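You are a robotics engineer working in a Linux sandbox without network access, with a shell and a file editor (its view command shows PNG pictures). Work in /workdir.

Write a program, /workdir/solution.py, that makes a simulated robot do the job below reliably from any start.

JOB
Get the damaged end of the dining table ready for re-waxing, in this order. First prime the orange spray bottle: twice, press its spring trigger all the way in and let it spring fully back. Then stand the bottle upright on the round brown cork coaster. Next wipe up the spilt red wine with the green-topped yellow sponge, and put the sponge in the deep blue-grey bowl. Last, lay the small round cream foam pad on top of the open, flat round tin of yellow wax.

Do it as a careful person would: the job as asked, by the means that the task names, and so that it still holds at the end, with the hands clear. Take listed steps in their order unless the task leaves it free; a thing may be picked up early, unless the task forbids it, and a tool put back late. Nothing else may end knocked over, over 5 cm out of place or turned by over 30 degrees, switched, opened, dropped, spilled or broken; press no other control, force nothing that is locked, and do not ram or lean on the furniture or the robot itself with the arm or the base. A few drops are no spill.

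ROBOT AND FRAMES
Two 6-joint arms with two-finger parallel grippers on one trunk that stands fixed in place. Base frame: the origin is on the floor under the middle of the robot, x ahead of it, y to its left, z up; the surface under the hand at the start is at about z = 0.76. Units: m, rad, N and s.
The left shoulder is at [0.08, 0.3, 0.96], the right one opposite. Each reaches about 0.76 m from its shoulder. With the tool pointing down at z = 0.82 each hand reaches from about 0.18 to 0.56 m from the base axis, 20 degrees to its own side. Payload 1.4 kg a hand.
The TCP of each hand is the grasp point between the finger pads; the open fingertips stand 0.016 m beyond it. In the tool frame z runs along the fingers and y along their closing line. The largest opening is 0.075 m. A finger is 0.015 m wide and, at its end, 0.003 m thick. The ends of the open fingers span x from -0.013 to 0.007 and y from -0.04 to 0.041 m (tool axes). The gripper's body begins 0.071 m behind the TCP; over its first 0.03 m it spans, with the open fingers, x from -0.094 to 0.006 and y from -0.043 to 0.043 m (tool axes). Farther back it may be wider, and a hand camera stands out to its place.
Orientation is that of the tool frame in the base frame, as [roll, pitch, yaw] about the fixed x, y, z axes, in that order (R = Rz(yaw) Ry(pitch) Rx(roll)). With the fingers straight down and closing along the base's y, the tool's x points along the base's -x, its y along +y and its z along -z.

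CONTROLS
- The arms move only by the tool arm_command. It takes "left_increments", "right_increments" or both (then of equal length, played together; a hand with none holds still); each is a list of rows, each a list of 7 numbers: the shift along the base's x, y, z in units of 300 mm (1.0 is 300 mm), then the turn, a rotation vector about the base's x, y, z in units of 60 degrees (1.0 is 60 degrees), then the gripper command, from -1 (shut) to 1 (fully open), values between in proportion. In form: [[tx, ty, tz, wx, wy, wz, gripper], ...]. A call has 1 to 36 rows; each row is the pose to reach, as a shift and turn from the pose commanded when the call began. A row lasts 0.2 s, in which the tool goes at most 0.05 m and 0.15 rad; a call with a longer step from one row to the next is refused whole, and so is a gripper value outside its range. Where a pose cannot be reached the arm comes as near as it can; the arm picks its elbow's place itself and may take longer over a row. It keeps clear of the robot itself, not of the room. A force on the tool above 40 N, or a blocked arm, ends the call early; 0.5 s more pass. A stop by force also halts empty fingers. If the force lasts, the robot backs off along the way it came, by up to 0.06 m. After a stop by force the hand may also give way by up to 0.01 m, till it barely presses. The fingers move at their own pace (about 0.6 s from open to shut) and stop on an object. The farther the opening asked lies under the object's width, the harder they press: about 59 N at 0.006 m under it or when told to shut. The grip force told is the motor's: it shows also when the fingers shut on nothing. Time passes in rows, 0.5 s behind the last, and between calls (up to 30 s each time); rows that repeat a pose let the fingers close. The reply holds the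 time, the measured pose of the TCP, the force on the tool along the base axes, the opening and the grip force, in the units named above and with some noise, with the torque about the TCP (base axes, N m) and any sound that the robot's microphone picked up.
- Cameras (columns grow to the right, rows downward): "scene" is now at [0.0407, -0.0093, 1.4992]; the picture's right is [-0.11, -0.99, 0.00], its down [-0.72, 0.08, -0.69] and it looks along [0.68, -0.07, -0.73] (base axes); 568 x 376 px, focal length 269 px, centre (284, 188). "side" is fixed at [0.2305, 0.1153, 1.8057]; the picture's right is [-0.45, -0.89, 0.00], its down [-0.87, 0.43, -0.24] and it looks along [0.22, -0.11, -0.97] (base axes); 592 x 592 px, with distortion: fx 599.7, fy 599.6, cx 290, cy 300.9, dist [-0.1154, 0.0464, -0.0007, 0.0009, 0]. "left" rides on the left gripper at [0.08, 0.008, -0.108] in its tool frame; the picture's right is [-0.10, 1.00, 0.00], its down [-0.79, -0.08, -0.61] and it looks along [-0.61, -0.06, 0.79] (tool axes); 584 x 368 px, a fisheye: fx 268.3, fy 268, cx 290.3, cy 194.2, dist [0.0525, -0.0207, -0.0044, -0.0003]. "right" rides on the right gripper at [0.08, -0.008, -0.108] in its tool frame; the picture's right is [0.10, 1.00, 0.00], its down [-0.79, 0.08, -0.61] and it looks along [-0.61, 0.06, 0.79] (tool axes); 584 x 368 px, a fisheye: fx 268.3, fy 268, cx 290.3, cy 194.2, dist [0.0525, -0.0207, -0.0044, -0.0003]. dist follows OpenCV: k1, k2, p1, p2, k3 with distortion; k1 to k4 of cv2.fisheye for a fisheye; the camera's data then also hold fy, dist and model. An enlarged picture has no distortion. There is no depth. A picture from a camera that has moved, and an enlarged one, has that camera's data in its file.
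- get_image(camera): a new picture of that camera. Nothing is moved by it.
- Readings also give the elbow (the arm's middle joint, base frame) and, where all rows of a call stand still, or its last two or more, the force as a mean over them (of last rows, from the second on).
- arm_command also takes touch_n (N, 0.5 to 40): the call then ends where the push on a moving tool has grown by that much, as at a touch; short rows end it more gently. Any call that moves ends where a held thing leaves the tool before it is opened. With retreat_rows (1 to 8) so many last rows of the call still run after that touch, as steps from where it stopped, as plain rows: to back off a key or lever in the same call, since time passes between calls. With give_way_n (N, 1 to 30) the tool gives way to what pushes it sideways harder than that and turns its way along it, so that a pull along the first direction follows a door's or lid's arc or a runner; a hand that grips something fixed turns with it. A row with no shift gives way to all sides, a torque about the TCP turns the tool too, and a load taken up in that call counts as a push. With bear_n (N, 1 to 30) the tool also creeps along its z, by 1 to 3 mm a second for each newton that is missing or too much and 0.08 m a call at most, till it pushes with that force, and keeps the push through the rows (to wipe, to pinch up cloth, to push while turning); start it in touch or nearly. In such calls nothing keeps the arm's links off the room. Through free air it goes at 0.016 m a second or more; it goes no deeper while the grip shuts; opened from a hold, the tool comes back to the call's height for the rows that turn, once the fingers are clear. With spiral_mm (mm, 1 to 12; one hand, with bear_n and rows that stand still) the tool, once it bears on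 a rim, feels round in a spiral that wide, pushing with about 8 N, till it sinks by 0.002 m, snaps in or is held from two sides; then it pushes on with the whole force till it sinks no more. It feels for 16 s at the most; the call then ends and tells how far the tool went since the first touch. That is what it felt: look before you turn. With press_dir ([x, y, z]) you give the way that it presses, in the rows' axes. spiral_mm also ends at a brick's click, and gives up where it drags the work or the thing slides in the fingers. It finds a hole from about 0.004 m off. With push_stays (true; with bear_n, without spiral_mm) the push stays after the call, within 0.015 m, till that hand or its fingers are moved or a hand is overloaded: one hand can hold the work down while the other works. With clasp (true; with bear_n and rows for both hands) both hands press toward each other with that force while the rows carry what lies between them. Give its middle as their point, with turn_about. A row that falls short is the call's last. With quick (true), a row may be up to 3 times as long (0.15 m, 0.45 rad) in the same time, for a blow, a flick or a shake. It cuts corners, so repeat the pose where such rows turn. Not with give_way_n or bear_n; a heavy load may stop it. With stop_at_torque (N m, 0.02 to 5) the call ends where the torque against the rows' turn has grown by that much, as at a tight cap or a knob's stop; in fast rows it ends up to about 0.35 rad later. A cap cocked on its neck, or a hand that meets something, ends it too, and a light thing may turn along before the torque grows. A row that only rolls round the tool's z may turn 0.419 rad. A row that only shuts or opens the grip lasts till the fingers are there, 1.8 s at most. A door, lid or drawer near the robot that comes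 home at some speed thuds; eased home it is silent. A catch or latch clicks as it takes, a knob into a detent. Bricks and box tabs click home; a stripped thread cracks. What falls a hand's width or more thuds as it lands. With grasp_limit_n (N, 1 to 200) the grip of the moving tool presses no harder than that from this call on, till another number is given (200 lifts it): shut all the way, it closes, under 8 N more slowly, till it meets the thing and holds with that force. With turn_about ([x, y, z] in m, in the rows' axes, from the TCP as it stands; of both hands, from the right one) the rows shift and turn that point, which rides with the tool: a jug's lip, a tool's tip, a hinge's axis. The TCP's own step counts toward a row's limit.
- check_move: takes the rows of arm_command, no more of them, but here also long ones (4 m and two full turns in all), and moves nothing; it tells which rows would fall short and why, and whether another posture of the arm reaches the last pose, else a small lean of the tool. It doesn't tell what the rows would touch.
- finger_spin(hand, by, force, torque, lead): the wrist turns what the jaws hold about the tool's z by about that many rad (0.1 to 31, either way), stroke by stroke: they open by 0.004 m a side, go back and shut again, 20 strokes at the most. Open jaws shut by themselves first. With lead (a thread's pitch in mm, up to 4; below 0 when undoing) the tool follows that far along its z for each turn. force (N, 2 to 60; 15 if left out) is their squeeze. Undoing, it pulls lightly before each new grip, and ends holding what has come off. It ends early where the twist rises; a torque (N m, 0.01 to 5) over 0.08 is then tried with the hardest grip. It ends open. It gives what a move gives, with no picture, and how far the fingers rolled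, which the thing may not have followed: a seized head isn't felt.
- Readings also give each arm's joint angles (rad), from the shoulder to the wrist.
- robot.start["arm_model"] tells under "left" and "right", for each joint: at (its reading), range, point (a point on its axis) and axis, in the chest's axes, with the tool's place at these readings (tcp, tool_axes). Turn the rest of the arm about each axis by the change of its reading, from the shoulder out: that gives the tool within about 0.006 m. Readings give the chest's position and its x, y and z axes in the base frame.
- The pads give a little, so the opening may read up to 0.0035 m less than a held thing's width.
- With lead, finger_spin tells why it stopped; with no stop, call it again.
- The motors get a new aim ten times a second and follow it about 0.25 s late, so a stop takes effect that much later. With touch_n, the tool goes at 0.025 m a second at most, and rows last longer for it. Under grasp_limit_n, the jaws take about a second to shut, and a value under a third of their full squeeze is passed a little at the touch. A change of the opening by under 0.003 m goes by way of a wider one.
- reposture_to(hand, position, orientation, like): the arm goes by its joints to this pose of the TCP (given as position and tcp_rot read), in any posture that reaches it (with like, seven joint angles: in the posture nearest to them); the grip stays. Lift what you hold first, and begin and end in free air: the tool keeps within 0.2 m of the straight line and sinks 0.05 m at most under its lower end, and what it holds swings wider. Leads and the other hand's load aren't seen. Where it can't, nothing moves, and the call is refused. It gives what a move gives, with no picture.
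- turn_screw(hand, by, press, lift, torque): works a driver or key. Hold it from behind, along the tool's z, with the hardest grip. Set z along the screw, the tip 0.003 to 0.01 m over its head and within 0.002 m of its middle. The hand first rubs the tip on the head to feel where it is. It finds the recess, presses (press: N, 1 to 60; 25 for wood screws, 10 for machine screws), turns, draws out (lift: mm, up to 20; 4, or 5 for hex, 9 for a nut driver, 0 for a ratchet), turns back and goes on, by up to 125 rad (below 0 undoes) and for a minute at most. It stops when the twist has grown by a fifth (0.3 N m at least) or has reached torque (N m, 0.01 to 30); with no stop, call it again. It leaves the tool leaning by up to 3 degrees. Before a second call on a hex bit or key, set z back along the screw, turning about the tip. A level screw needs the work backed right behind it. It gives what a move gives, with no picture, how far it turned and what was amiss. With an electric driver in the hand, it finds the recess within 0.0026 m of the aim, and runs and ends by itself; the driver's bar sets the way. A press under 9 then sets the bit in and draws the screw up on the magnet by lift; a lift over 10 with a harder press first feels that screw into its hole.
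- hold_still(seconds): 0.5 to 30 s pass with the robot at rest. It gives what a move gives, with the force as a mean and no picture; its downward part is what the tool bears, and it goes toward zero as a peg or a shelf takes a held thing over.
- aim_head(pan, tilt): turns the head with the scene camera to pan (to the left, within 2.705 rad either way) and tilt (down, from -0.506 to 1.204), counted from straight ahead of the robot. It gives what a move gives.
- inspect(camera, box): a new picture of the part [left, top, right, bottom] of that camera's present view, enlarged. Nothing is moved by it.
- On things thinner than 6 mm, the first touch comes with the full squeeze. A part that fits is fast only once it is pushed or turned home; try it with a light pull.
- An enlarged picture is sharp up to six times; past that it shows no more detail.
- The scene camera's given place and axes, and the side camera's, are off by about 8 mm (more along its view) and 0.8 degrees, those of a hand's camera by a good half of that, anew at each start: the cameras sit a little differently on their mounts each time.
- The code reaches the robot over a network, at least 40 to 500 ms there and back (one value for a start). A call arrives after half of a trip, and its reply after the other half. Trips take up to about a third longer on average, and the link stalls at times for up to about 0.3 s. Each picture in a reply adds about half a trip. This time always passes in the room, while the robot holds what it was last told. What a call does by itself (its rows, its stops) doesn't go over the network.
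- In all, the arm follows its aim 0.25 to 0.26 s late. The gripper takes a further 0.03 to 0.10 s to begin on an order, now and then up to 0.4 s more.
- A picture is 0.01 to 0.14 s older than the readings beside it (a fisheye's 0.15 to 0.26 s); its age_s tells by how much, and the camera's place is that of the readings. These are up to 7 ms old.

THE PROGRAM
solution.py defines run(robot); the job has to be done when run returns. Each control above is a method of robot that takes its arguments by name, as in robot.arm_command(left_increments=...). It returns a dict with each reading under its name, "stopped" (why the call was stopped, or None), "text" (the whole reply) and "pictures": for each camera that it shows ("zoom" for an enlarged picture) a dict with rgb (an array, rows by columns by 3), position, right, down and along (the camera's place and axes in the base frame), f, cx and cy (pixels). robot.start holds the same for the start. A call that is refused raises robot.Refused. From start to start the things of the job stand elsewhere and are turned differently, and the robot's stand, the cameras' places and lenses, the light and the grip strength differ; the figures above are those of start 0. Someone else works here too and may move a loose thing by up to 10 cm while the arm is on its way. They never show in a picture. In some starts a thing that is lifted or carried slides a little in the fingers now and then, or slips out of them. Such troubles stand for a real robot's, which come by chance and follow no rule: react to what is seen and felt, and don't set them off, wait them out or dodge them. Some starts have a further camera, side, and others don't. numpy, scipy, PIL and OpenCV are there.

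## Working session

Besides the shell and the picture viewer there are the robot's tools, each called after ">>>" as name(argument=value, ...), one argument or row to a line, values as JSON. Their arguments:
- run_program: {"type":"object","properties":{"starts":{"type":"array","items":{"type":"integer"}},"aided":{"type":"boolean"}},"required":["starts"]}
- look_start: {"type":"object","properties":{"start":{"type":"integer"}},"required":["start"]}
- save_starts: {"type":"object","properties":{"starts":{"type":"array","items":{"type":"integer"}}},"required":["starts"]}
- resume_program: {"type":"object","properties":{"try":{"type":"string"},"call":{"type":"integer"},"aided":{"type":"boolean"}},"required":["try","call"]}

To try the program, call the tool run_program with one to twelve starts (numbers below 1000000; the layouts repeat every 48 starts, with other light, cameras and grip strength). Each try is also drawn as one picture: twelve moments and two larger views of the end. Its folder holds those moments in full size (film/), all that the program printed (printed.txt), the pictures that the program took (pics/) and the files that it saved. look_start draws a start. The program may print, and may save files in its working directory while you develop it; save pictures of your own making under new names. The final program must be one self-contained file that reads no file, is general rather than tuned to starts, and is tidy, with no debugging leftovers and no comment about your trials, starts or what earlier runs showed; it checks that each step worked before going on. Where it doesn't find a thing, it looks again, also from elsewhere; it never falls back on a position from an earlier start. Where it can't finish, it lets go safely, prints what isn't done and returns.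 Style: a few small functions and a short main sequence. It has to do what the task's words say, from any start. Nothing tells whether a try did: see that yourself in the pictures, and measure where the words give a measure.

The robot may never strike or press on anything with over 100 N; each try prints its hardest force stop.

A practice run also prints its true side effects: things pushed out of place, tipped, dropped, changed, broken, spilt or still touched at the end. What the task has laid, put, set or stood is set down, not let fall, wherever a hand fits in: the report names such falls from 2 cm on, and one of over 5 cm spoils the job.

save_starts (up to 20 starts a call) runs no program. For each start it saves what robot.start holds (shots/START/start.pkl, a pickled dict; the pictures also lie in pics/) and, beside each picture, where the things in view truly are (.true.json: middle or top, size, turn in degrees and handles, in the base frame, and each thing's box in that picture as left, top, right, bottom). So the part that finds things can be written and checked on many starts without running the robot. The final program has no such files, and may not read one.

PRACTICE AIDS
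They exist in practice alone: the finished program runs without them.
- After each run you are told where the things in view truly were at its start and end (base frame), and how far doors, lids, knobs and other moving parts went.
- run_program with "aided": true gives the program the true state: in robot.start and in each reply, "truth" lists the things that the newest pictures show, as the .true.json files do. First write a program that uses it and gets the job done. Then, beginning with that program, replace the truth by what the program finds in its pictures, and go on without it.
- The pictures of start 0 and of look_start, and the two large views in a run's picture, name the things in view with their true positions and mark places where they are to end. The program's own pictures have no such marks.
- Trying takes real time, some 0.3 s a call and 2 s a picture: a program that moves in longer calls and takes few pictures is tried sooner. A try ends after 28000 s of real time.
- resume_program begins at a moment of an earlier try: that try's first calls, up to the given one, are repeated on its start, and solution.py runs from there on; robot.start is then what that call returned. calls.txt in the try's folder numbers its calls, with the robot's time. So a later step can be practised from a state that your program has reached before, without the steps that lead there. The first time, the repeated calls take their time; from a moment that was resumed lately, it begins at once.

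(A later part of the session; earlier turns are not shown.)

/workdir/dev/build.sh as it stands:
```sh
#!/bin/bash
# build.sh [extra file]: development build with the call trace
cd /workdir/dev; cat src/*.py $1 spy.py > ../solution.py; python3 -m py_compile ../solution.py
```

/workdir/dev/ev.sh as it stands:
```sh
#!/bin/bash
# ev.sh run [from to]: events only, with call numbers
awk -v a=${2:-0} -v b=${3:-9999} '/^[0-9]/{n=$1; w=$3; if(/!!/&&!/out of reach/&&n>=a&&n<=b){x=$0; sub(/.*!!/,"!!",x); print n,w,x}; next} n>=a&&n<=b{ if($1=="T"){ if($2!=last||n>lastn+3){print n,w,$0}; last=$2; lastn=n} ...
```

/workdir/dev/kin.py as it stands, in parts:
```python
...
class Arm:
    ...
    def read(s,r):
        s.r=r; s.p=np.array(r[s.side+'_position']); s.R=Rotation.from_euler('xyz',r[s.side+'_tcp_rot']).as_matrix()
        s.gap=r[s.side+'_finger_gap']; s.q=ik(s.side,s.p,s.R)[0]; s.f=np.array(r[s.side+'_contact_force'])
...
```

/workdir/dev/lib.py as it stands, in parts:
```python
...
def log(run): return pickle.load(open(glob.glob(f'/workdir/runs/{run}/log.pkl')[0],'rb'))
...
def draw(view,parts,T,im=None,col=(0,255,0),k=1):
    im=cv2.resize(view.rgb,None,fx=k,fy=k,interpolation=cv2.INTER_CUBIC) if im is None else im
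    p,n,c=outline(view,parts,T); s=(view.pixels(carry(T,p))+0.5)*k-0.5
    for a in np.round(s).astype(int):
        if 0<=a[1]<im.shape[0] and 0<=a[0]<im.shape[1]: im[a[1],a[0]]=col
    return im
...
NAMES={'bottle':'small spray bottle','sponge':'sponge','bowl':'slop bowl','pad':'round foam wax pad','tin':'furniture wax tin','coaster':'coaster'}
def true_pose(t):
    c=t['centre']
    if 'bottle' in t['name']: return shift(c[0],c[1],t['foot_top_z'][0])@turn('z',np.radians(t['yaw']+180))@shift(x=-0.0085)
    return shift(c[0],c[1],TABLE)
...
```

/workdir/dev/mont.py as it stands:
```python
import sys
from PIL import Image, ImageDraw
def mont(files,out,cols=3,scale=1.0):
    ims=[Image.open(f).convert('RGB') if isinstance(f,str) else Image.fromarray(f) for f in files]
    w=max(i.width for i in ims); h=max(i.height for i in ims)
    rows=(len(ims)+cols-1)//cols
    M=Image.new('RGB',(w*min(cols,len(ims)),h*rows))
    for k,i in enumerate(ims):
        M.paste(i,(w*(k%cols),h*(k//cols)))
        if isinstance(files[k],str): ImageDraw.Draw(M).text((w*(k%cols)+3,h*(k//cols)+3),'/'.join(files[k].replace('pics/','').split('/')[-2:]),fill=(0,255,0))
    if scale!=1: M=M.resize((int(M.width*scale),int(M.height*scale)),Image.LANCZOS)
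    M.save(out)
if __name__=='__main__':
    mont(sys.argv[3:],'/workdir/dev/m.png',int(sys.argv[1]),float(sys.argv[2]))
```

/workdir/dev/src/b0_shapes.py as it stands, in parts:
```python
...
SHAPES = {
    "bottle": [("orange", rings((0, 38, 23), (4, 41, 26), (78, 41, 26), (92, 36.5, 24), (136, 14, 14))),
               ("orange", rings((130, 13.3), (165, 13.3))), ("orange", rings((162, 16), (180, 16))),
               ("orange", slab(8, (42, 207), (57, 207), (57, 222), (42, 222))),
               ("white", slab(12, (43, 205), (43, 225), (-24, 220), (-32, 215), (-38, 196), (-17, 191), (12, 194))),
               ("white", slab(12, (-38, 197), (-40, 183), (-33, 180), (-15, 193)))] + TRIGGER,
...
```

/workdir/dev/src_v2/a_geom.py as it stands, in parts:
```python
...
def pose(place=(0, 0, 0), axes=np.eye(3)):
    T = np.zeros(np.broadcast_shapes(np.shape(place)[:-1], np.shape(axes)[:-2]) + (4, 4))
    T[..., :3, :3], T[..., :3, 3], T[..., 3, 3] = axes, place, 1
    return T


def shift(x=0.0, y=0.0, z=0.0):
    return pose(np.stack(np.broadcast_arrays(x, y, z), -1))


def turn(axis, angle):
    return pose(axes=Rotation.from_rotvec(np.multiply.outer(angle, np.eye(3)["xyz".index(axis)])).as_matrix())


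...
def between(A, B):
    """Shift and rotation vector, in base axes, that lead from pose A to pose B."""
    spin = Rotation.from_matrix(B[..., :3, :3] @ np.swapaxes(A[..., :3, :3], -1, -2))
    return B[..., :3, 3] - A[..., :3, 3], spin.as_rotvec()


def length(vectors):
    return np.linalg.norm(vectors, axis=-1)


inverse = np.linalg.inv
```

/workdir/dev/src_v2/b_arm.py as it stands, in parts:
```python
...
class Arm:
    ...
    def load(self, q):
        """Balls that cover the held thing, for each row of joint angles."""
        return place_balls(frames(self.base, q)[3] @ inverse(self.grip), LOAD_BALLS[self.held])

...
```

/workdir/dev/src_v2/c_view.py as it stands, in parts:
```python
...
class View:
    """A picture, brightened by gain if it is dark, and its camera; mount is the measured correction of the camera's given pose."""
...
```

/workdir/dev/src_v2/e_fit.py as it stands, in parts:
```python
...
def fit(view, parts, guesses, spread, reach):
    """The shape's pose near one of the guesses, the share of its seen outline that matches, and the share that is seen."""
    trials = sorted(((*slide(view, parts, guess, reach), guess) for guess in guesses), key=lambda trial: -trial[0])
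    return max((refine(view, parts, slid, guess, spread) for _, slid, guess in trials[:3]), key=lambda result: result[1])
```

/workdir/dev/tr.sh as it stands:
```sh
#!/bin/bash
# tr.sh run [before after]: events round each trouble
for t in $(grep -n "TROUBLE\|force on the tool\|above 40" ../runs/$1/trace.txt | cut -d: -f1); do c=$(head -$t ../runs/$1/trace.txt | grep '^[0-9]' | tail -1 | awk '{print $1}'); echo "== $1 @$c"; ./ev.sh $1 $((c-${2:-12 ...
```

View /workdir/dev/w.png

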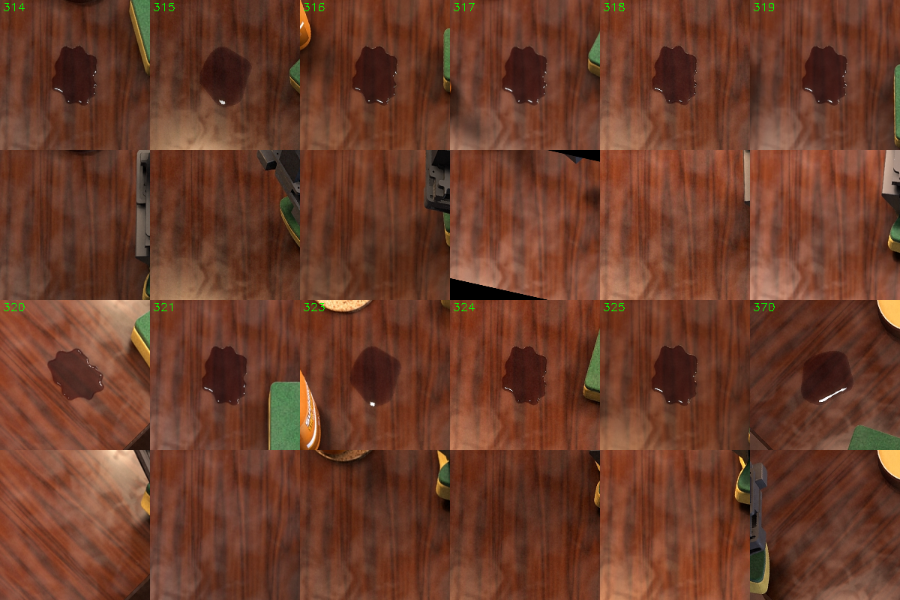

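View /workdir/dev/m.png

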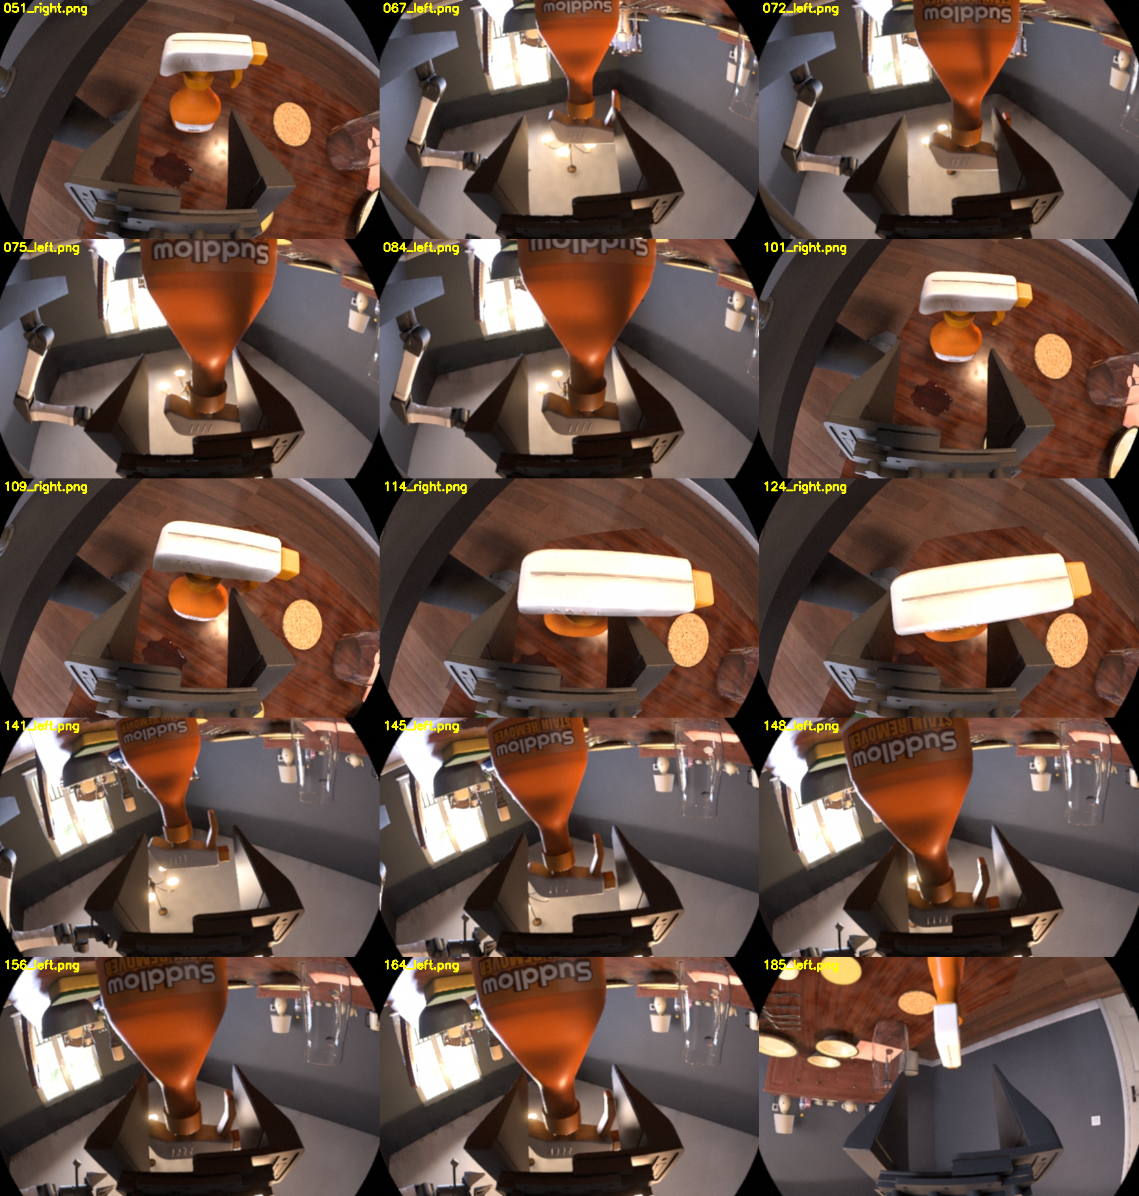

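```bash
cd /workdir/dev && ./build.sh; ls *.py | tr '\n' ' '; grep -l "'track'" *.py
```

```text
aims.py bowl1.py bowl2.py bsearch.py btrk.py common.py e1.py ed.py elb.py exp.py expo.py feas.py feas2.py feas3.py fin.py final.py final_v1.py final_v2.py final_v3.py first.py flex.py held.py inhand.py jp.py jq.py jumps.py kin.py lag.py lag2.py lib.py mm.py mont.py padland.py pic.py pinchfit.py plan_test.py research.py retrk.py roundset.py route1.py sag.py scores.py soft.py sp1.py sp2.py sp3.py spotev.py spy.py strd.py strd2.py t.py t1x.py t2.py tb.py tinev.py tinset.py trk.py trkev.py trkset.py vis.py wiped.py wiped2.py x_look.py x_moved.py x_over.py x_wedge.py btrk.py
inhand.py
padland.py
retrk.py
strd.py
strd2.py
t1x.py
trk.py
trkset.py
```

>>> run_program(
  starts=[324,316,318],
  aided=true,
)

```text
start 324: the program ran to its end; ended at 448 s after 275 calls; force stops 0; side effects: none; picture: runs/042_start324/film.png
truly, at the start (base frame, m): small spray bottle trigger middle [0.457, 0.132, 0.94], turned to -0.0 degrees (shut 0.0, open 20.0); small spray bottle middle [0.428, 0.121, 0.872], turned -159.0 degrees; coaster top [0.624, 0.199, 0.766], turned 160.0 degrees; sponge middle [0.427, -0.108, 0.776]; slop bowl middle [0.422, -0.276, 0.803], turned -94.0 degrees; round foam wax pad middle [0.621, -0.135, 0.772]; furniture wax tin middle [0.587, -0.01, 0.771], turned 79.0 degrees; pepper mill middle [0.595, -0.27, 0.85], turned -180.0 degrees; wax tin lid middle [0.43, -0.47, 0.764], turned 180.0 degrees; salt shaker middle [0.655, -0.29, 0.804], turned -180.0 degrees; coaster middle [0.624, 0.199, 0.763], turned 160.0 degrees; butter dish lid middle [0.615, -0.45, 0.796], turned -90.0 degrees; butter dish middle [0.615, -0.45,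 0.768], turned -90.0 degrees; soup spoon middle [0.74, -0.19, 0.769], turned -88.0 degrees; remote off button middle [0.75, -0.408, 0.77], slid to -0.0 (shut 0.0, open 0.002); remote dim button middle [0.75, -0.431, 0.77], slid to -0.0 (shut 0.0, open 0.002)
truly, at the end (base frame, m): small spray bottle trigger middle [0.655, 0.204, 0.946], turned to -0.0 degrees (shut 0.0, open 20.0); small spray bottle middle [0.625, 0.204, 0.878], turned -179.0 degrees; coaster top [0.624, 0.199, 0.766], turned 160.0 degrees; sponge middle [0.426, -0.277, 0.797]; slop bowl middle [0.422, -0.276, 0.803], turned -94.0 degrees; round foam wax pad middle [0.593, -0.008, 0.792]; furniture wax tin middle [0.587, -0.01, 0.771], turned 80.0 degrees
truly, parts that move: small spray bottle trigger turns from 0 (shut) to 20 (open) degrees: -0 at the start, -0 to 20 on the way, -0 at the end; remote off button slides from 0 (shut) to 2 (open) mm: -0 at the start, -0 to -0 on the way, -0 at the end; remote dim button slides from 0 (shut) to 2 (open) mm: -0 at the start, -0 to -0 on the way, -0 at the end
Trying to prime the bottle: the bottle is no longer where it was seen
Trying to prime the bottle: the trigger did not go all the way in
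The job is done.

start 316: the program ran to its end; ended at 405 s after 245 calls; force stops 0; side effects: none; picture: runs/042_start316/film.png
truly, at the start (base frame, m): small spray bottle trigger middle [0.514, 0.278, 0.94], turned to -0.0 degrees (shut 0.0, open 20.0); small spray bottle middle [0.517, 0.247, 0.872], turned -83.0 degrees; coaster top [0.634, 0.303, 0.766], turned -75.0 degrees; sponge middle [0.481, -0.027, 0.776]; slop bowl middle [0.457, -0.183, 0.803], turned -12.0 degrees; round foam wax pad middle [0.649, 0.015, 0.772]; furniture wax tin middle [0.664, 0.152, 0.771], turned -138.0 degrees; wax tin lid middle [0.48, -0.37, 0.764], turned 180.0 degrees; pepper mill middle [0.645, -0.17, 0.85], turned -180.0 degrees; butter dish lid middle [0.665, -0.35, 0.796], turned -90.0 degrees; butter dish middle [0.665, -0.35, 0.768], turned -90.0 degrees; salt shaker middle [0.705, -0.19, 0.804], turned -180.0 degrees; remote dim button middle [0.8, -0.331, 0.77], slid to -0.0 (shut 0.0, open 0.002); candle remote middle [0.8, -0.33, 0.764], turned -180.0 degrees; remote on button middle [0.8, -0.353, 0.77], slid to -0.0 (shut 0.0, open 0.002); soup spoon middle [0.79, -0.09, 0.769], turned -88.0 degrees
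truly, at the end (base frame, m): small spray bottle trigger middle [0.594, 0.304, 0.946], turned to -0.0 degrees (shut 0.0, open 20.0); small spray bottle middle [0.625, 0.305, 0.878], turned 1.0 degrees; coaster top [0.634, 0.303, 0.766], turned -75.0 degrees; sponge middle [0.46, -0.183, 0.796]; slop bowl middle [0.457, -0.183, 0.803], turned -12.0 degrees; round foam wax pad middle [0.673, 0.153, 0.792]; furniture wax tin middle [0.664, 0.152, 0.771], turned -138.0 degrees
truly, parts that move: small spray bottle trigger turns from 0 (shut) to 20 (open) degrees: -0 at the start, -0 to 20 on the way, -0 at the end; remote dim button slides from 0 (shut) to 2 (open) mm: -0 at the start, -0 to -0 on the way, -0 at the end; remote on button slides from 0 (shut) to 2 (open) mm: -0 at the start, -0 to -0 on the way, -0 at the end; remote off button slides from 0 (shut) to 2 (open) mm: -0 at the start, -0 to -0 on the way, -0 at the end
Trying to wipe up the wine: the sponge is no longer where it was seen
The job is done.

start 318: the program ran to its end; ended at 475 s after 280 calls; force stops 0; side effects: none; picture: runs/042_start318/film.png
truly, at the start (base frame, m): small spray bottle trigger middle [0.41, 0.191, 0.94], turned to -0.0 degrees (shut 0.0, open 20.0); small spray bottle middle [0.437, 0.204, 0.872], turned 26.0 degrees; coaster top [0.618, 0.271, 0.766], turned -92.0 degrees; sponge middle [0.532, -0.082, 0.776]; slop bowl middle [0.38, -0.248, 0.803], turned -166.0 degrees; round foam wax pad middle [0.723, 0.012, 0.772]; furniture wax tin middle [0.593, 0.104, 0.771], turned 51.0 degrees; wax tin lid middle [0.43, -0.42, 0.764], turned 180.0 degrees; pepper mill middle [0.595, -0.22, 0.85], turned -180.0 degrees; butter dish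 lid middle [0.615, -0.4, 0.796], turned -90.0 degrees; butter dish middle [0.615, -0.4, 0.768], turned -90.0 degrees; salt shaker middle [0.655, -0.24, 0.804], turned -180.0 degrees; coaster middle [0.618, 0.271, 0.763], turned -92.0 degrees; candle remote middle [0.75, -0.38, 0.764], turned -180.0 degrees; soup spoon middle [0.74, -0.14, 0.769], turned -88.0 degrees; soup spoon middle [0.8, -0.14, 0.769], turned -90.0 degrees
truly, at the end (base frame, m): small spray bottle trigger middle [0.58, 0.256, 0.946], turned to -0.0 degrees (shut 0.0, open 20.0); small spray bottle middle [0.61, 0.265, 0.878], turned 17.0 degrees; coaster top [0.618, 0.271, 0.766], turned -92.0 degrees; sponge middle [0.383, -0.247, 0.796]; slop bowl middle [0.38, -0.248, 0.803], turned -166.0 degrees; round foam wax pad middle [0.619, 0.105, 0.793]; furniture wax tin middle [0.604, 0.107, 0.771], turned 52.0 degrees
truly, parts that move: small spray bottle trigger turns from 0 (shut) to 20 (open) degrees: -0 at the start, -0 to 20 on the way, -0 at the end; remote off button slides from 0 (shut) to 2 (open) mm: -0 at the start, -0 to -0 on the way, -0 at the end
Trying to lay the pad on the tin: the fingers did not close on the pad
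The job is done.
```

```bash
cd /workdir/dev && cp final_v3.py ../solution.py; cat retrk.py; grep "# fingers" ../runs/042_start324/trace.txt; ./ev.sh 042_start324 38 125 | head -34; ./tr.sh 042_start316 8 18 | head -12; ./tr.sh 042_start318 22 62 | head -40
```

```text
exec(open('lib.py').read())
import os
name=sys.argv[1]; ims=[]
for d in sorted(sum((glob.glob('../runs/'+a) for a in sys.argv[2:]),[])):
    run=os.path.basename(d); L=log(run); M=[r for t,r in L if t=='mounts'][0]; k=0
    for i,(t,r) in enumerate(L):
        if t=='track' and r[0]==name:
            k+=1
            if k%2==0: continue
            _,side,place,seen,op=r; v=View(L[i-1][1]['pictures'][side],M[1+(side=='right')]); v.open=op
            S,m,sh=fit(v,SHAPES[name],[place],[0.015, 0.015, 0.006, 0.04, 0.04, 0.04 if name in ("bottle", "sponge") else 0.001],0.025)
            im=v.rgb.copy(); draw(v,SHAPES[name],S,im); c=v.pixels(carry(S,[0,0,BLOBS[name][1]])).astype(int)
            im=cv2.getRectSubPix(im,(150,120),(int(c[0]),int(c[1]))); cv2.putText(im,'%.2f'%m,(3,14),0,0.45,(0,255,255)); ims.append(im)
mont(ims,'m.png',10,1)
   # fingers left [-0.003  0.    -0.001] 0.91
   # fingers right [ 0.002 -0.002  0.   ] 0.95
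38 # direct [.889 .767]
38 # grip bottle right 14 [[.585 .873 1.222 .802 -.885 1.959]]
43 # moved bottle [-. -. .]
45 # track bottle [-.003 .002 .] [1. -1. 11.] .395 1.0
45 # TROUBLE the bottle is no longer where it was seen
52 # direct [.894 .785]
52 # grip bottle left 1 [[-.112 .372 2.569 -1.171 1.115 .119]]
56 # moved bottle [. . -.]
58 # track bottle [.001 -.003 -.003] [-. . -.] .588 .653
62 # track bottle [. .001 .] [1. . 1.] .651 .595
65 # track bottle [-.002 .004 -.003] [-2. -1. 1.] .739 .35
65 # straddle [. -.005 -.003] [-. -.002 -.]
68 prime_bottle>press>jaws !! stopped in row 2 (left hand): the held thing left the tool; the commanded pose is now the measured o
68 prime_bottle>press>jaws T bot [.42, .12, .873] -152.0 1
70 # press .033 False
74 # track bottle [-.006 -.001 -.001] [-1. -1. -.] .788 .353
74 # straddle [.006 -.002 -.002] [.006 . -.]
79 # TROUBLE the trigger did not go all the way in
82 # direct [.742 .161]
82 # grip bottle right 7 [[.549 1.021 1.148 .564 -1.19 1.943]]
87 # moved bottle [-. -. .]
89 # track bottle [-.009 .007 -.005] [-2. -2. -1.] .96 .901
94 # track bottle [-. .002 .004] [. -. -1.] .954 .861
98 # track bottle [.001 .001 .002] [1. 1. -1.] .907 .718
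98 # straddle [.002 .001 .002] [.002 .002 .]
101 prime_bottle>press>jaws !! ['heard: click']
101 prime_bottle>press>jaws T bot [.426, .122, .872] -156.0 0
102 # press .053 True
104 prime_bottle>press>jaws T bot [.423, .121, .872] -156.0 0
106 # track bottle [.002 -. .002] [1. 1. -1.] .962 .69
106 # straddle [.002 -.001 .001] [.002 -. -.]
111 prime_bottle>press>jaws !! ['heard: click']
111 prime_bottle>press>jaws T bot [.428, .123, .872] -156.0 0
112 # press .054 True
== 042_start316 @135
128 # direct [3.965 3.012]
128 # relay 2.462 [.499 .015 .76]
128 # grip sponge right 38 [[.482 .896 1.33 .663 -.464 -1.047]]
133 # moved sponge [.001 . -.002]
135 # track sponge [.003 .007 .005] [1. -2. -1.] .37 1.0
135 # TROUBLE the sponge is no longer where it was seen
142 # direct [3.965 3.008]
142 # relay 2.462 [.499 .015 .76]
142 # grip sponge right 30 [[.568 .844 1.4 .596 -.225 -1.011]]
147 # moved sponge [.005 .001 -.003]
149 # track sponge [. .009 .007] [2. -2. -1.] .623 1.0
== 042_start318 @212
196 # moved pad [. . .]
199 # track pad [.009 .001 -.011] [2. -. .] .724 1.0
204 # track pad [.011 -.002 .] [2. -1. .] .641 1.0
205 close_in>settle>line T tin [.596, .105, .771] 53.0 0
212 # TROUBLE the fingers did not close on the pad
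214 let_go>withdraw>line T tin [.604, .107, .771] 52.0 0
222 # at home pad .152
225 # direct [12.764 inf]
225 # relay 14.42 [.521 -.028 .76]
225 # grip pad left 463 [[-.432 1.382 .641 .161 -.097 -.068]]
234 # moved pad [. . .]
237 # track pad [.011 -. -.011] [3. -. .] .728 1.0
241 # track pad [.011 -.002 .] [2. -1. .] .665 1.0
250 put_home>pick_up>jaws T pad [.724, .012, .773] .785
254 # bring .042 [[-.349 .75 1.838 -.407 -.029 -.02]] [.021 -.002 -.011]
258 # moved tin [.001 .001 .001]
260 # track tin [-.011 .008 -.001] [3. 2. .] .981 1.0
261 hover_home>settle>line T pad [.61, .108, .809] .823
274 # at home pad .017
```

```bash
cd /workdir/dev && cat > ov.py <<'E'
exec(open('lib.py').read())
ims=[]
for a in sys.argv[1:]:
    run,ns=a.split(':'); ns=[int(n) for n in ns.split(',')]; L=log(run); M=[r for t,r in L if t=='mounts'][0]
    for i,(t,r) in enumerate(L):
        if isinstance(r,dict) and r.get('n') in ns and r.get('pictures'):
            side=list(r['pictures'])[0]; v=View(r['pictures'][side],M[1+(side=='right')]); im=v.rgb.copy()
            if L[i+1][0]=='track': draw(v,SHAPES[L[i+1][1][0]],L[i+1][1][3],im)
            im=np.ascontiguousarray(im[:,110:490]); cv2.putText(im,str(r['n']),(3,14),0,0.5,(0,255,255)); ims.append(im)
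mont(ims,'m.png',3,1.1)
E
python3 ov.py 042_start324:45,58,62,65,70,74; sed -n '/^58 /,/^70 /p' ../runs/042_start324/trace.txt | cut -c1-150
```

```text
58  close_in>track>view get_image camera=left
   # track bottle [ 0.001 -0.003 -0.003] [-0.  0. -0.] 0.588 0.653
59 113.5 close_in>settle>line L n4 d[ 10.7 -35.6  -8. ] p[0.391 0.144 0.904] F[-2.7 -0.2  0.1] gap 0.0750/0.0 
60 114.2 close_in>settle>line L n1 d[2.1 1.2 1. ] p[0.394 0.144 0.905] F[-2.5 -0.1  1.1] gap 0.0750/0.1 
61 115.0 reach_for>close_in>track L n1 d[-0. -0.  0.] p[0.394 0.144 0.905] F[-2.3 -0.2  0.7] gap 0.0750/0.1 
62  close_in>track>view get_image camera=left
   # track bottle [0.    0.001 0.   ] [1. 0. 1.] 0.651 0.595
63 118.2 close_in>settle>line L n7 d[ 11.1 -33.   -2.5] p[0.405 0.113 0.902] F[-2.9  1.2  2.5] gap 0.0750/0.1 
64 118.9 press>straddle>track L n1 d[-0.  0.  0.] p[0.405 0.113 0.902] F[-1.7  1.2  2.1] gap 0.0750/0.0 
65  straddle>track>view get_image camera=left
   # track bottle [-0.002  0.004 -0.003] [-2. -1.  1.] 0.739 0.35
   # straddle [ 0.    -0.005 -0.003] [-0.    -0.002 -0.   ]
66 120.9 straddle>settle>line L n1 d[0.  0.5 4.7] p[0.405 0.113 0.901] F[-1.4  0.  -2.9] gap 0.0750/0.0 
67 121.7 straddle>settle>line L n1 d[-0.  -0.1  4.5] p[0.404 0.113 0.907] F[ 0.1 -0.6 -3.3] gap 0.0750/0.0 
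68 123.6 prime_bottle>press>jaws L n2 d[-0.  0.  0.] p[0.409 0.115 0.906] F[ 1.2 -0.3 -4.5] gap 0.0367/0.9 grasp_limit_n=26 !! stopped in row 2 (left 
      T bot [0.42, 0.12, 0.873] -152.0 1
69 124.3 prime_bottle>press>jaws L n1 d[-3.4 -3.   4.3] p[0.408 0.114 0.907] F[ 0.9  0.6 -3.6] gap 0.0325/26.4 grasp_limit_n=26
      T bot [0.418, 0.118, 0.873] -153.0 1
70 125.3 prime_bottle>press>jaws L n2 d[ 0. -0. -0.] p[0.408 0.114 0.907] F[ 1.5 -0.3 -2.6] gap 0.0325/25.7 grasp_limit_n=26
```

View /workdir/dev/m.png

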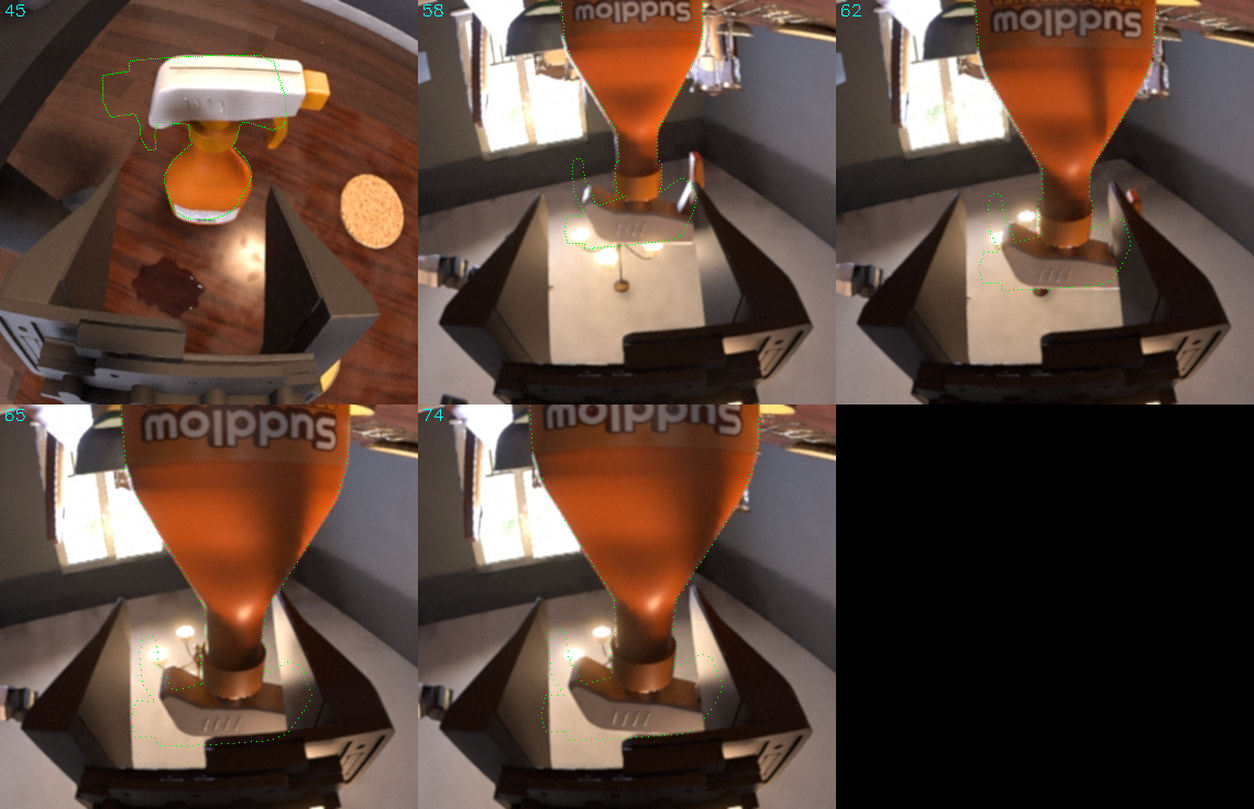

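```bash
cd /workdir/dev && cat bsearch.py | head -30; grep -B1 "# search bottle" ../runs/042_start324/trace.txt | head -14 | cut -c1-130; sed -n 1,30p lib.py; grep -n "truth" spy.py | head
```

```text
from lib import *
import lib, multiprocessing as mp, os
def go(d):
    L=log(os.path.basename(d)); M=[r for t,r in L if t=='mounts'][0]; out=[]
    n=0; S={}
    for l in open(d+'/trace.txt'):
        if l[0].isdigit(): n=int(l.split()[0])
        elif '# search bottle' in l or '# spill' in l: S[n]=np.array(l[l.index('[')+1:l.index(']')].split(),float)
    for t,r in L:
        if t=='inspect' and r['n'] in S:
            v=View(r['pictures']['zoom'],M[0]); p=S[r['n']]
            T=[true_pose(x) for x in r['truth'] if x['name']==NAMES['bottle']]
            T=T[0] if T else shift(9)
            row=[]
            for c in (COL[:2],COL):
                lib.COLOURS['orange']=c
                P,m,s=fit(v,SHAPES['bottle'],shift(*p[:2],T[2,3] if T[0,3]<5 else TABLE)@turn('z',np.arange(24)*np.pi/12),[.03,.03,.002,.005,.005,.4],0.04)
                a,b=between(T,P); row+=[m,length(a)*1000,np.degrees(length(b))]
            out.append(row)
    return out
COL=COLOURS['orange']
with mp.Pool(2) as p: R=np.vstack(p.map(go,sorted(glob.glob('../runs/019_start*')+glob.glob('../runs/020_start*'))))
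true=(R[:,1]<20)|(R[:,4]<20)
for k in (0,3): print('true',true.sum(),np.sort(R[true,k])[:6].round(2),'mm',np.sort(R[true,k+1])[-5:].round(),'deg',np.sort(R[true,k+2])[-8:].round(),np.median(R[true,k+2]).round(1),'false',np.sort(R[~true,k])[-6:].round(2))
29  examine>close_up>view inspect camera=scene box=[170.19 176.86 275.26 276.09]
   # search bottle [0.402 0.11  0.84 ] [0.42  0.119 0.761] 0.726 1.0 True
--
38  examine>close_up>view inspect camera=scene box=[236.36 122.47 331.38 218.73]
   # search bottle [0.42  0.119 0.841] [0.42  0.119 0.76 ] 0.737 1.0 True
--
43  examine>close_up>view inspect camera=scene box=[236.33 122.61 331.37 218.88]
   # search bottle [0.42  0.119 0.84 ] [0.42  0.119 0.761] 0.73 1.0 True
--
52  examine>close_up>view inspect camera=scene box=[236.33 122.61 331.37 218.88]
   # search bottle [0.42  0.119 0.84 ] [0.42  0.119 0.76 ] 0.696 1.0 True
--
56  examine>close_up>view inspect camera=scene box=[236.36 122.6  331.39 218.87]
   # search bottle [0.42  0.119 0.84 ] [0.42  0.119 0.76 ] 0.701 1.0 True
import glob, pickle, sys
for f in sorted(glob.glob('/workdir/dev/src/*.py')): exec(compile(open(f).read(),f,'exec'))
from mont import mont
np.set_printoptions(precision=3,suppress=True,linewidth=180)
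def log(run): return pickle.load(open(glob.glob(f'/workdir/runs/{run}/log.pkl')[0],'rb'))
def truths(L):
    T={}
    for _,r in L:
        for t in (r.get('truth',[]) if isinstance(r,dict) else []):
            if 'top' in t and t['name']=='coaster': t['centre']=t['top']
            if 'centre' in t: T.setdefault(t['name'],t)
    return T
def draw(view,parts,T,im=None,col=(0,255,0),k=1):
    im=cv2.resize(view.rgb,None,fx=k,fy=k,interpolation=cv2.INTER_CUBIC) if im is None else im
    p,n,c=outline(view,parts,T); s=(view.pixels(carry(T,p))+0.5)*k-0.5
    for a in np.round(s).astype(int):
        if 0<=a[1]<im.shape[0] and 0<=a[0]<im.shape[1]: im[a[1],a[0]]=col
    return im
def tool_of(st,side): return pose(st[side+'_position'],Rotation.from_euler('xyz',st[side+'_tcp_rot']).as_matrix())
def show(A,B):
    m,s=between(A,B); return '%s mm %s deg'%(np.round(m*1000,1),np.round(np.degrees(s),1))
NAMES={'bottle':'small spray bottle','sponge':'sponge','bowl':'slop bowl','pad':'round foam wax pad','tin':'furniture wax tin','coaster':'coaster'}
def true_pose(t):
    c=t['centre']
    if 'bottle' in t['name']: return shift(c[0],c[1],t['foot_top_z'][0])@turn('z',np.radians(t['yaw']+180))@shift(x=-0.0085)
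    return shift(c[0],c[1],TABLE)
def pics(L,cam): return [r['pictures'][cam] for t,r in L if t!='start' and isinstance(r,dict) and cam in r.get('pictures',{})]
def dbg(*a): pass
def keep(*a): pass
14:def _truth(r):
15:    for t in r.get('truth',[]):
45:            print(line,file=_F,flush=True); _truth(r)
```

```bash
cd /workdir/dev && cat > flipset.py <<'E'
from lib import *
import multiprocessing as mp, os
def go(d):
    try: L=log(os.path.basename(d)); M=[r for t,r in L if t=='mounts'][0]
    except Exception: return []
    out=[]; n=0; S={}; seen=[]
    for l in open(d+'/trace.txt'):
        if l[0].isdigit(): n=int(l.split()[0])
        elif '# search bottle' in l and float(l.split()[-2])>0.97: S[n]=np.array(l[l.index('[')+1:l.index(']')].split(),float)
    for t,r in L:
        if t=='get_image': wide=r['pictures'].get('scene')
        if t=='inspect' and r['n'] in S and wide:
            T=[true_pose(x) for x in r.get('truth',[]) if x['name']==NAMES['bottle'] and x['centre'][2]>0.86]
            p=S[r['n']]
            if not T or length(T[0][:2,3]-p[:2])>0.04 or sum(abs(T[0]-s).max()<0.01 for s in seen)>=(9 if '324' in d else 2): continue
            seen.append(T[0]); w=View(wide,M[0])
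            out.append((os.path.basename(d),r['n'],r['pictures']['zoom'],w.gain,w.pose@inverse(w.given),p,T[0]))
    return out
with mp.Pool(2) as p: R=sum(p.map(go,sorted(glob.glob('../runs/019_start*')+glob.glob('../runs/0[234]*_start*'))),[])
print(len(R)); pickle.dump(R,open('flipset.pkl','wb'))
E
time python3 flipset.py; cat > flip1.py <<'E'
from lib import *
import multiprocessing as mp
R=pickle.load(open('flipset.pkl','rb'))
SP=[.03,.03,.002,.005,.005,.4]
def mk(r):
    v=View(r[2],gain=r[3]); v.pose=r[4]@v.given; return v
def go(r):
    v=mk(r); p,T=r[5:]
    P,m,s=fit(v,SHAPES['bottle'],shift(*p[:2],T[2,3])@turn('z',np.arange(24)*np.pi/12),SP,0.04)
    A,ma,_=fit(v,SHAPES['bottle'],[T],SP,0.02)
    B,mb,_=fit(v,SHAPES['bottle'],[T@turn('z',np.pi)],SP,0.02)
    return P,m,A,ma,B,mb
if __name__=='__main__':
    with mp.Pool(2) as p: O=p.map(go,R)
    pickle.dump(O,open('flip1.pkl','wb'))
    err=np.array([np.degrees(length(between(r[6],o[0])[1])) for r,o in zip(R,O)])
    print(np.percentile(err,[50,90,97]).round(1),(err>15).sum(),(err>90).sum())
    for r,o,e in zip(R,O,err):
        if e>15 or o[3]-o[5]<0.02:
            los=np.degrees(np.arctan2(r[6][1,0],r[6][0,0])-np.arctan2(r[6][1,3],r[6][0,3]-.04))
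            print(r[0],r[1],round(e),'%.2f true %.2f flip %.2f'%(o[1],o[3],o[5]),round((los+180)%360-180))
E
time python3 flip1.py | head -50
```

```text
359
[0.6 1.2 1.8] 4 4
026_start192 325 1 0.78 true 0.79 flip 0.77 -10
042_start324 29 179 0.72 true 0.73 flip 0.71 4
042_start324 38 179 0.74 true 0.72 flip 0.70 4
042_start324 52 179 0.70 true 0.67 flip 0.68 4
042_start324 56 178 0.71 true 0.69 flip 0.70 4
042_start324 124 0 0.73 true 0.68 flip 0.67 7
real	0m11.085s
user	0m9.635s
sys	0m6.050s

real	5m0.317s
user	9m42.906s
sys	0m1.168s
```

```bash
cd /workdir/dev; ls; wc -l src/* ../solution.py; diff ../solution.py final_v3.py && echo same; cat flip1.py
```

```text
aims.py
bowl1.pkl
bowl1.py
bowl2.py
bsearch.py
btrk.pkl
btrk.py
build.sh
c_view.bak
common.py
e1.py
ed.py
elb.py
ev.sh
exp.py
expo.py
f0.txt
f1.txt
feas.py
feas2.py
feas3.py
feas_new.txt
fin.py
final.py
final_v1.py
final_v2.py
final_v3.py
first.py
flex.py
flip1.pkl
flip1.py
flipset.pkl
flipset.py
gaps.sh
held.py
inhand.py
jp.py
jq.py
jumps.py
kin.py
lag.py
lag2.py
lib.py
ln.sh
m.png
m0.png
m1.png
mm.py
mont.py
mounts.pkl
ov.py
padland.py
pic.py
pinchfit.py
plan_test.py
relief.pkl
research.py
retrk.py
rounds.pkl
roundset.py
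route1.py
sag.py
scores.py
soft.pkl
soft.py
sp1.py
sp2.py
sp3.py
spotev.py
spy.py
src
src_ctx2
src_ctx3
src_ctx4
src_ctx5
src_ctx6
src_ctx7
src_v2
strd.py
strd2.py
t.py
t1x.py
t2.py
t2.sh
tb.py
tb.sh
tinev.py
tinset.pkl
tinset.py
tr.sh
trk.py
trkev.py
trkset.pkl
trkset.py
vis.py
w.png
wiped.py
wiped2.py
x_look.py
x_moved.py
x_over.py
x_wedge.py
    58 src/a_geom.py
    69 src/b0_shapes.py
   180 src/b_arm.py
    71 src/c_view.py
    61 src/d_calib.py
    76 src/e_fit.py
    73 src/f_spot.py
   223 src/g_scene.py
   178 src/h_plan.py
   158 src/i_handle.py
   176 src/j_steps.py
  1295 ../solution.py
  2618 total
same
from lib import *
import multiprocessing as mp
R=pickle.load(open('flipset.pkl','rb'))
SP=[.03,.03,.002,.005,.005,.4]
def mk(r):
    v=View(r[2],gain=r[3]); v.pose=r[4]@v.given; return v
def go(r):
    v=mk(r); p,T=r[5:]
    P,m,s=fit(v,SHAPES['bottle'],shift(*p[:2],T[2,3])@turn('z',np.arange(24)*np.pi/12),SP,0.04)
    A,ma,_=fit(v,SHAPES['bottle'],[T],SP,0.02)
    B,mb,_=fit(v,SHAPES['bottle'],[T@turn('z',np.pi)],SP,0.02)
    return P,m,A,ma,B,mb
if __name__=='__main__':
    with mp.Pool(2) as p: O=p.map(go,R)
    pickle.dump(O,open('flip1.pkl','wb'))
    err=np.array([np.degrees(length(between(r[6],o[0])[1])) for r,o in zip(R,O)])
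    print(np.percentile(err,[50,90,97]).round(1),(err>15).sum(),(err>90).sum())
    for r,o,e in zip(R,O,err):
        if e>15 or o[3]-o[5]<0.02:
            los=np.degrees(np.arctan2(r[6][1,0],r[6][0,0])-np.arctan2(r[6][1,3],r[6][0,3]-.04))
            print(r[0],r[1],round(e),'%.2f true %.2f flip %.2f'%(o[1],o[3],o[5]),round((los+180)%360-180))
```

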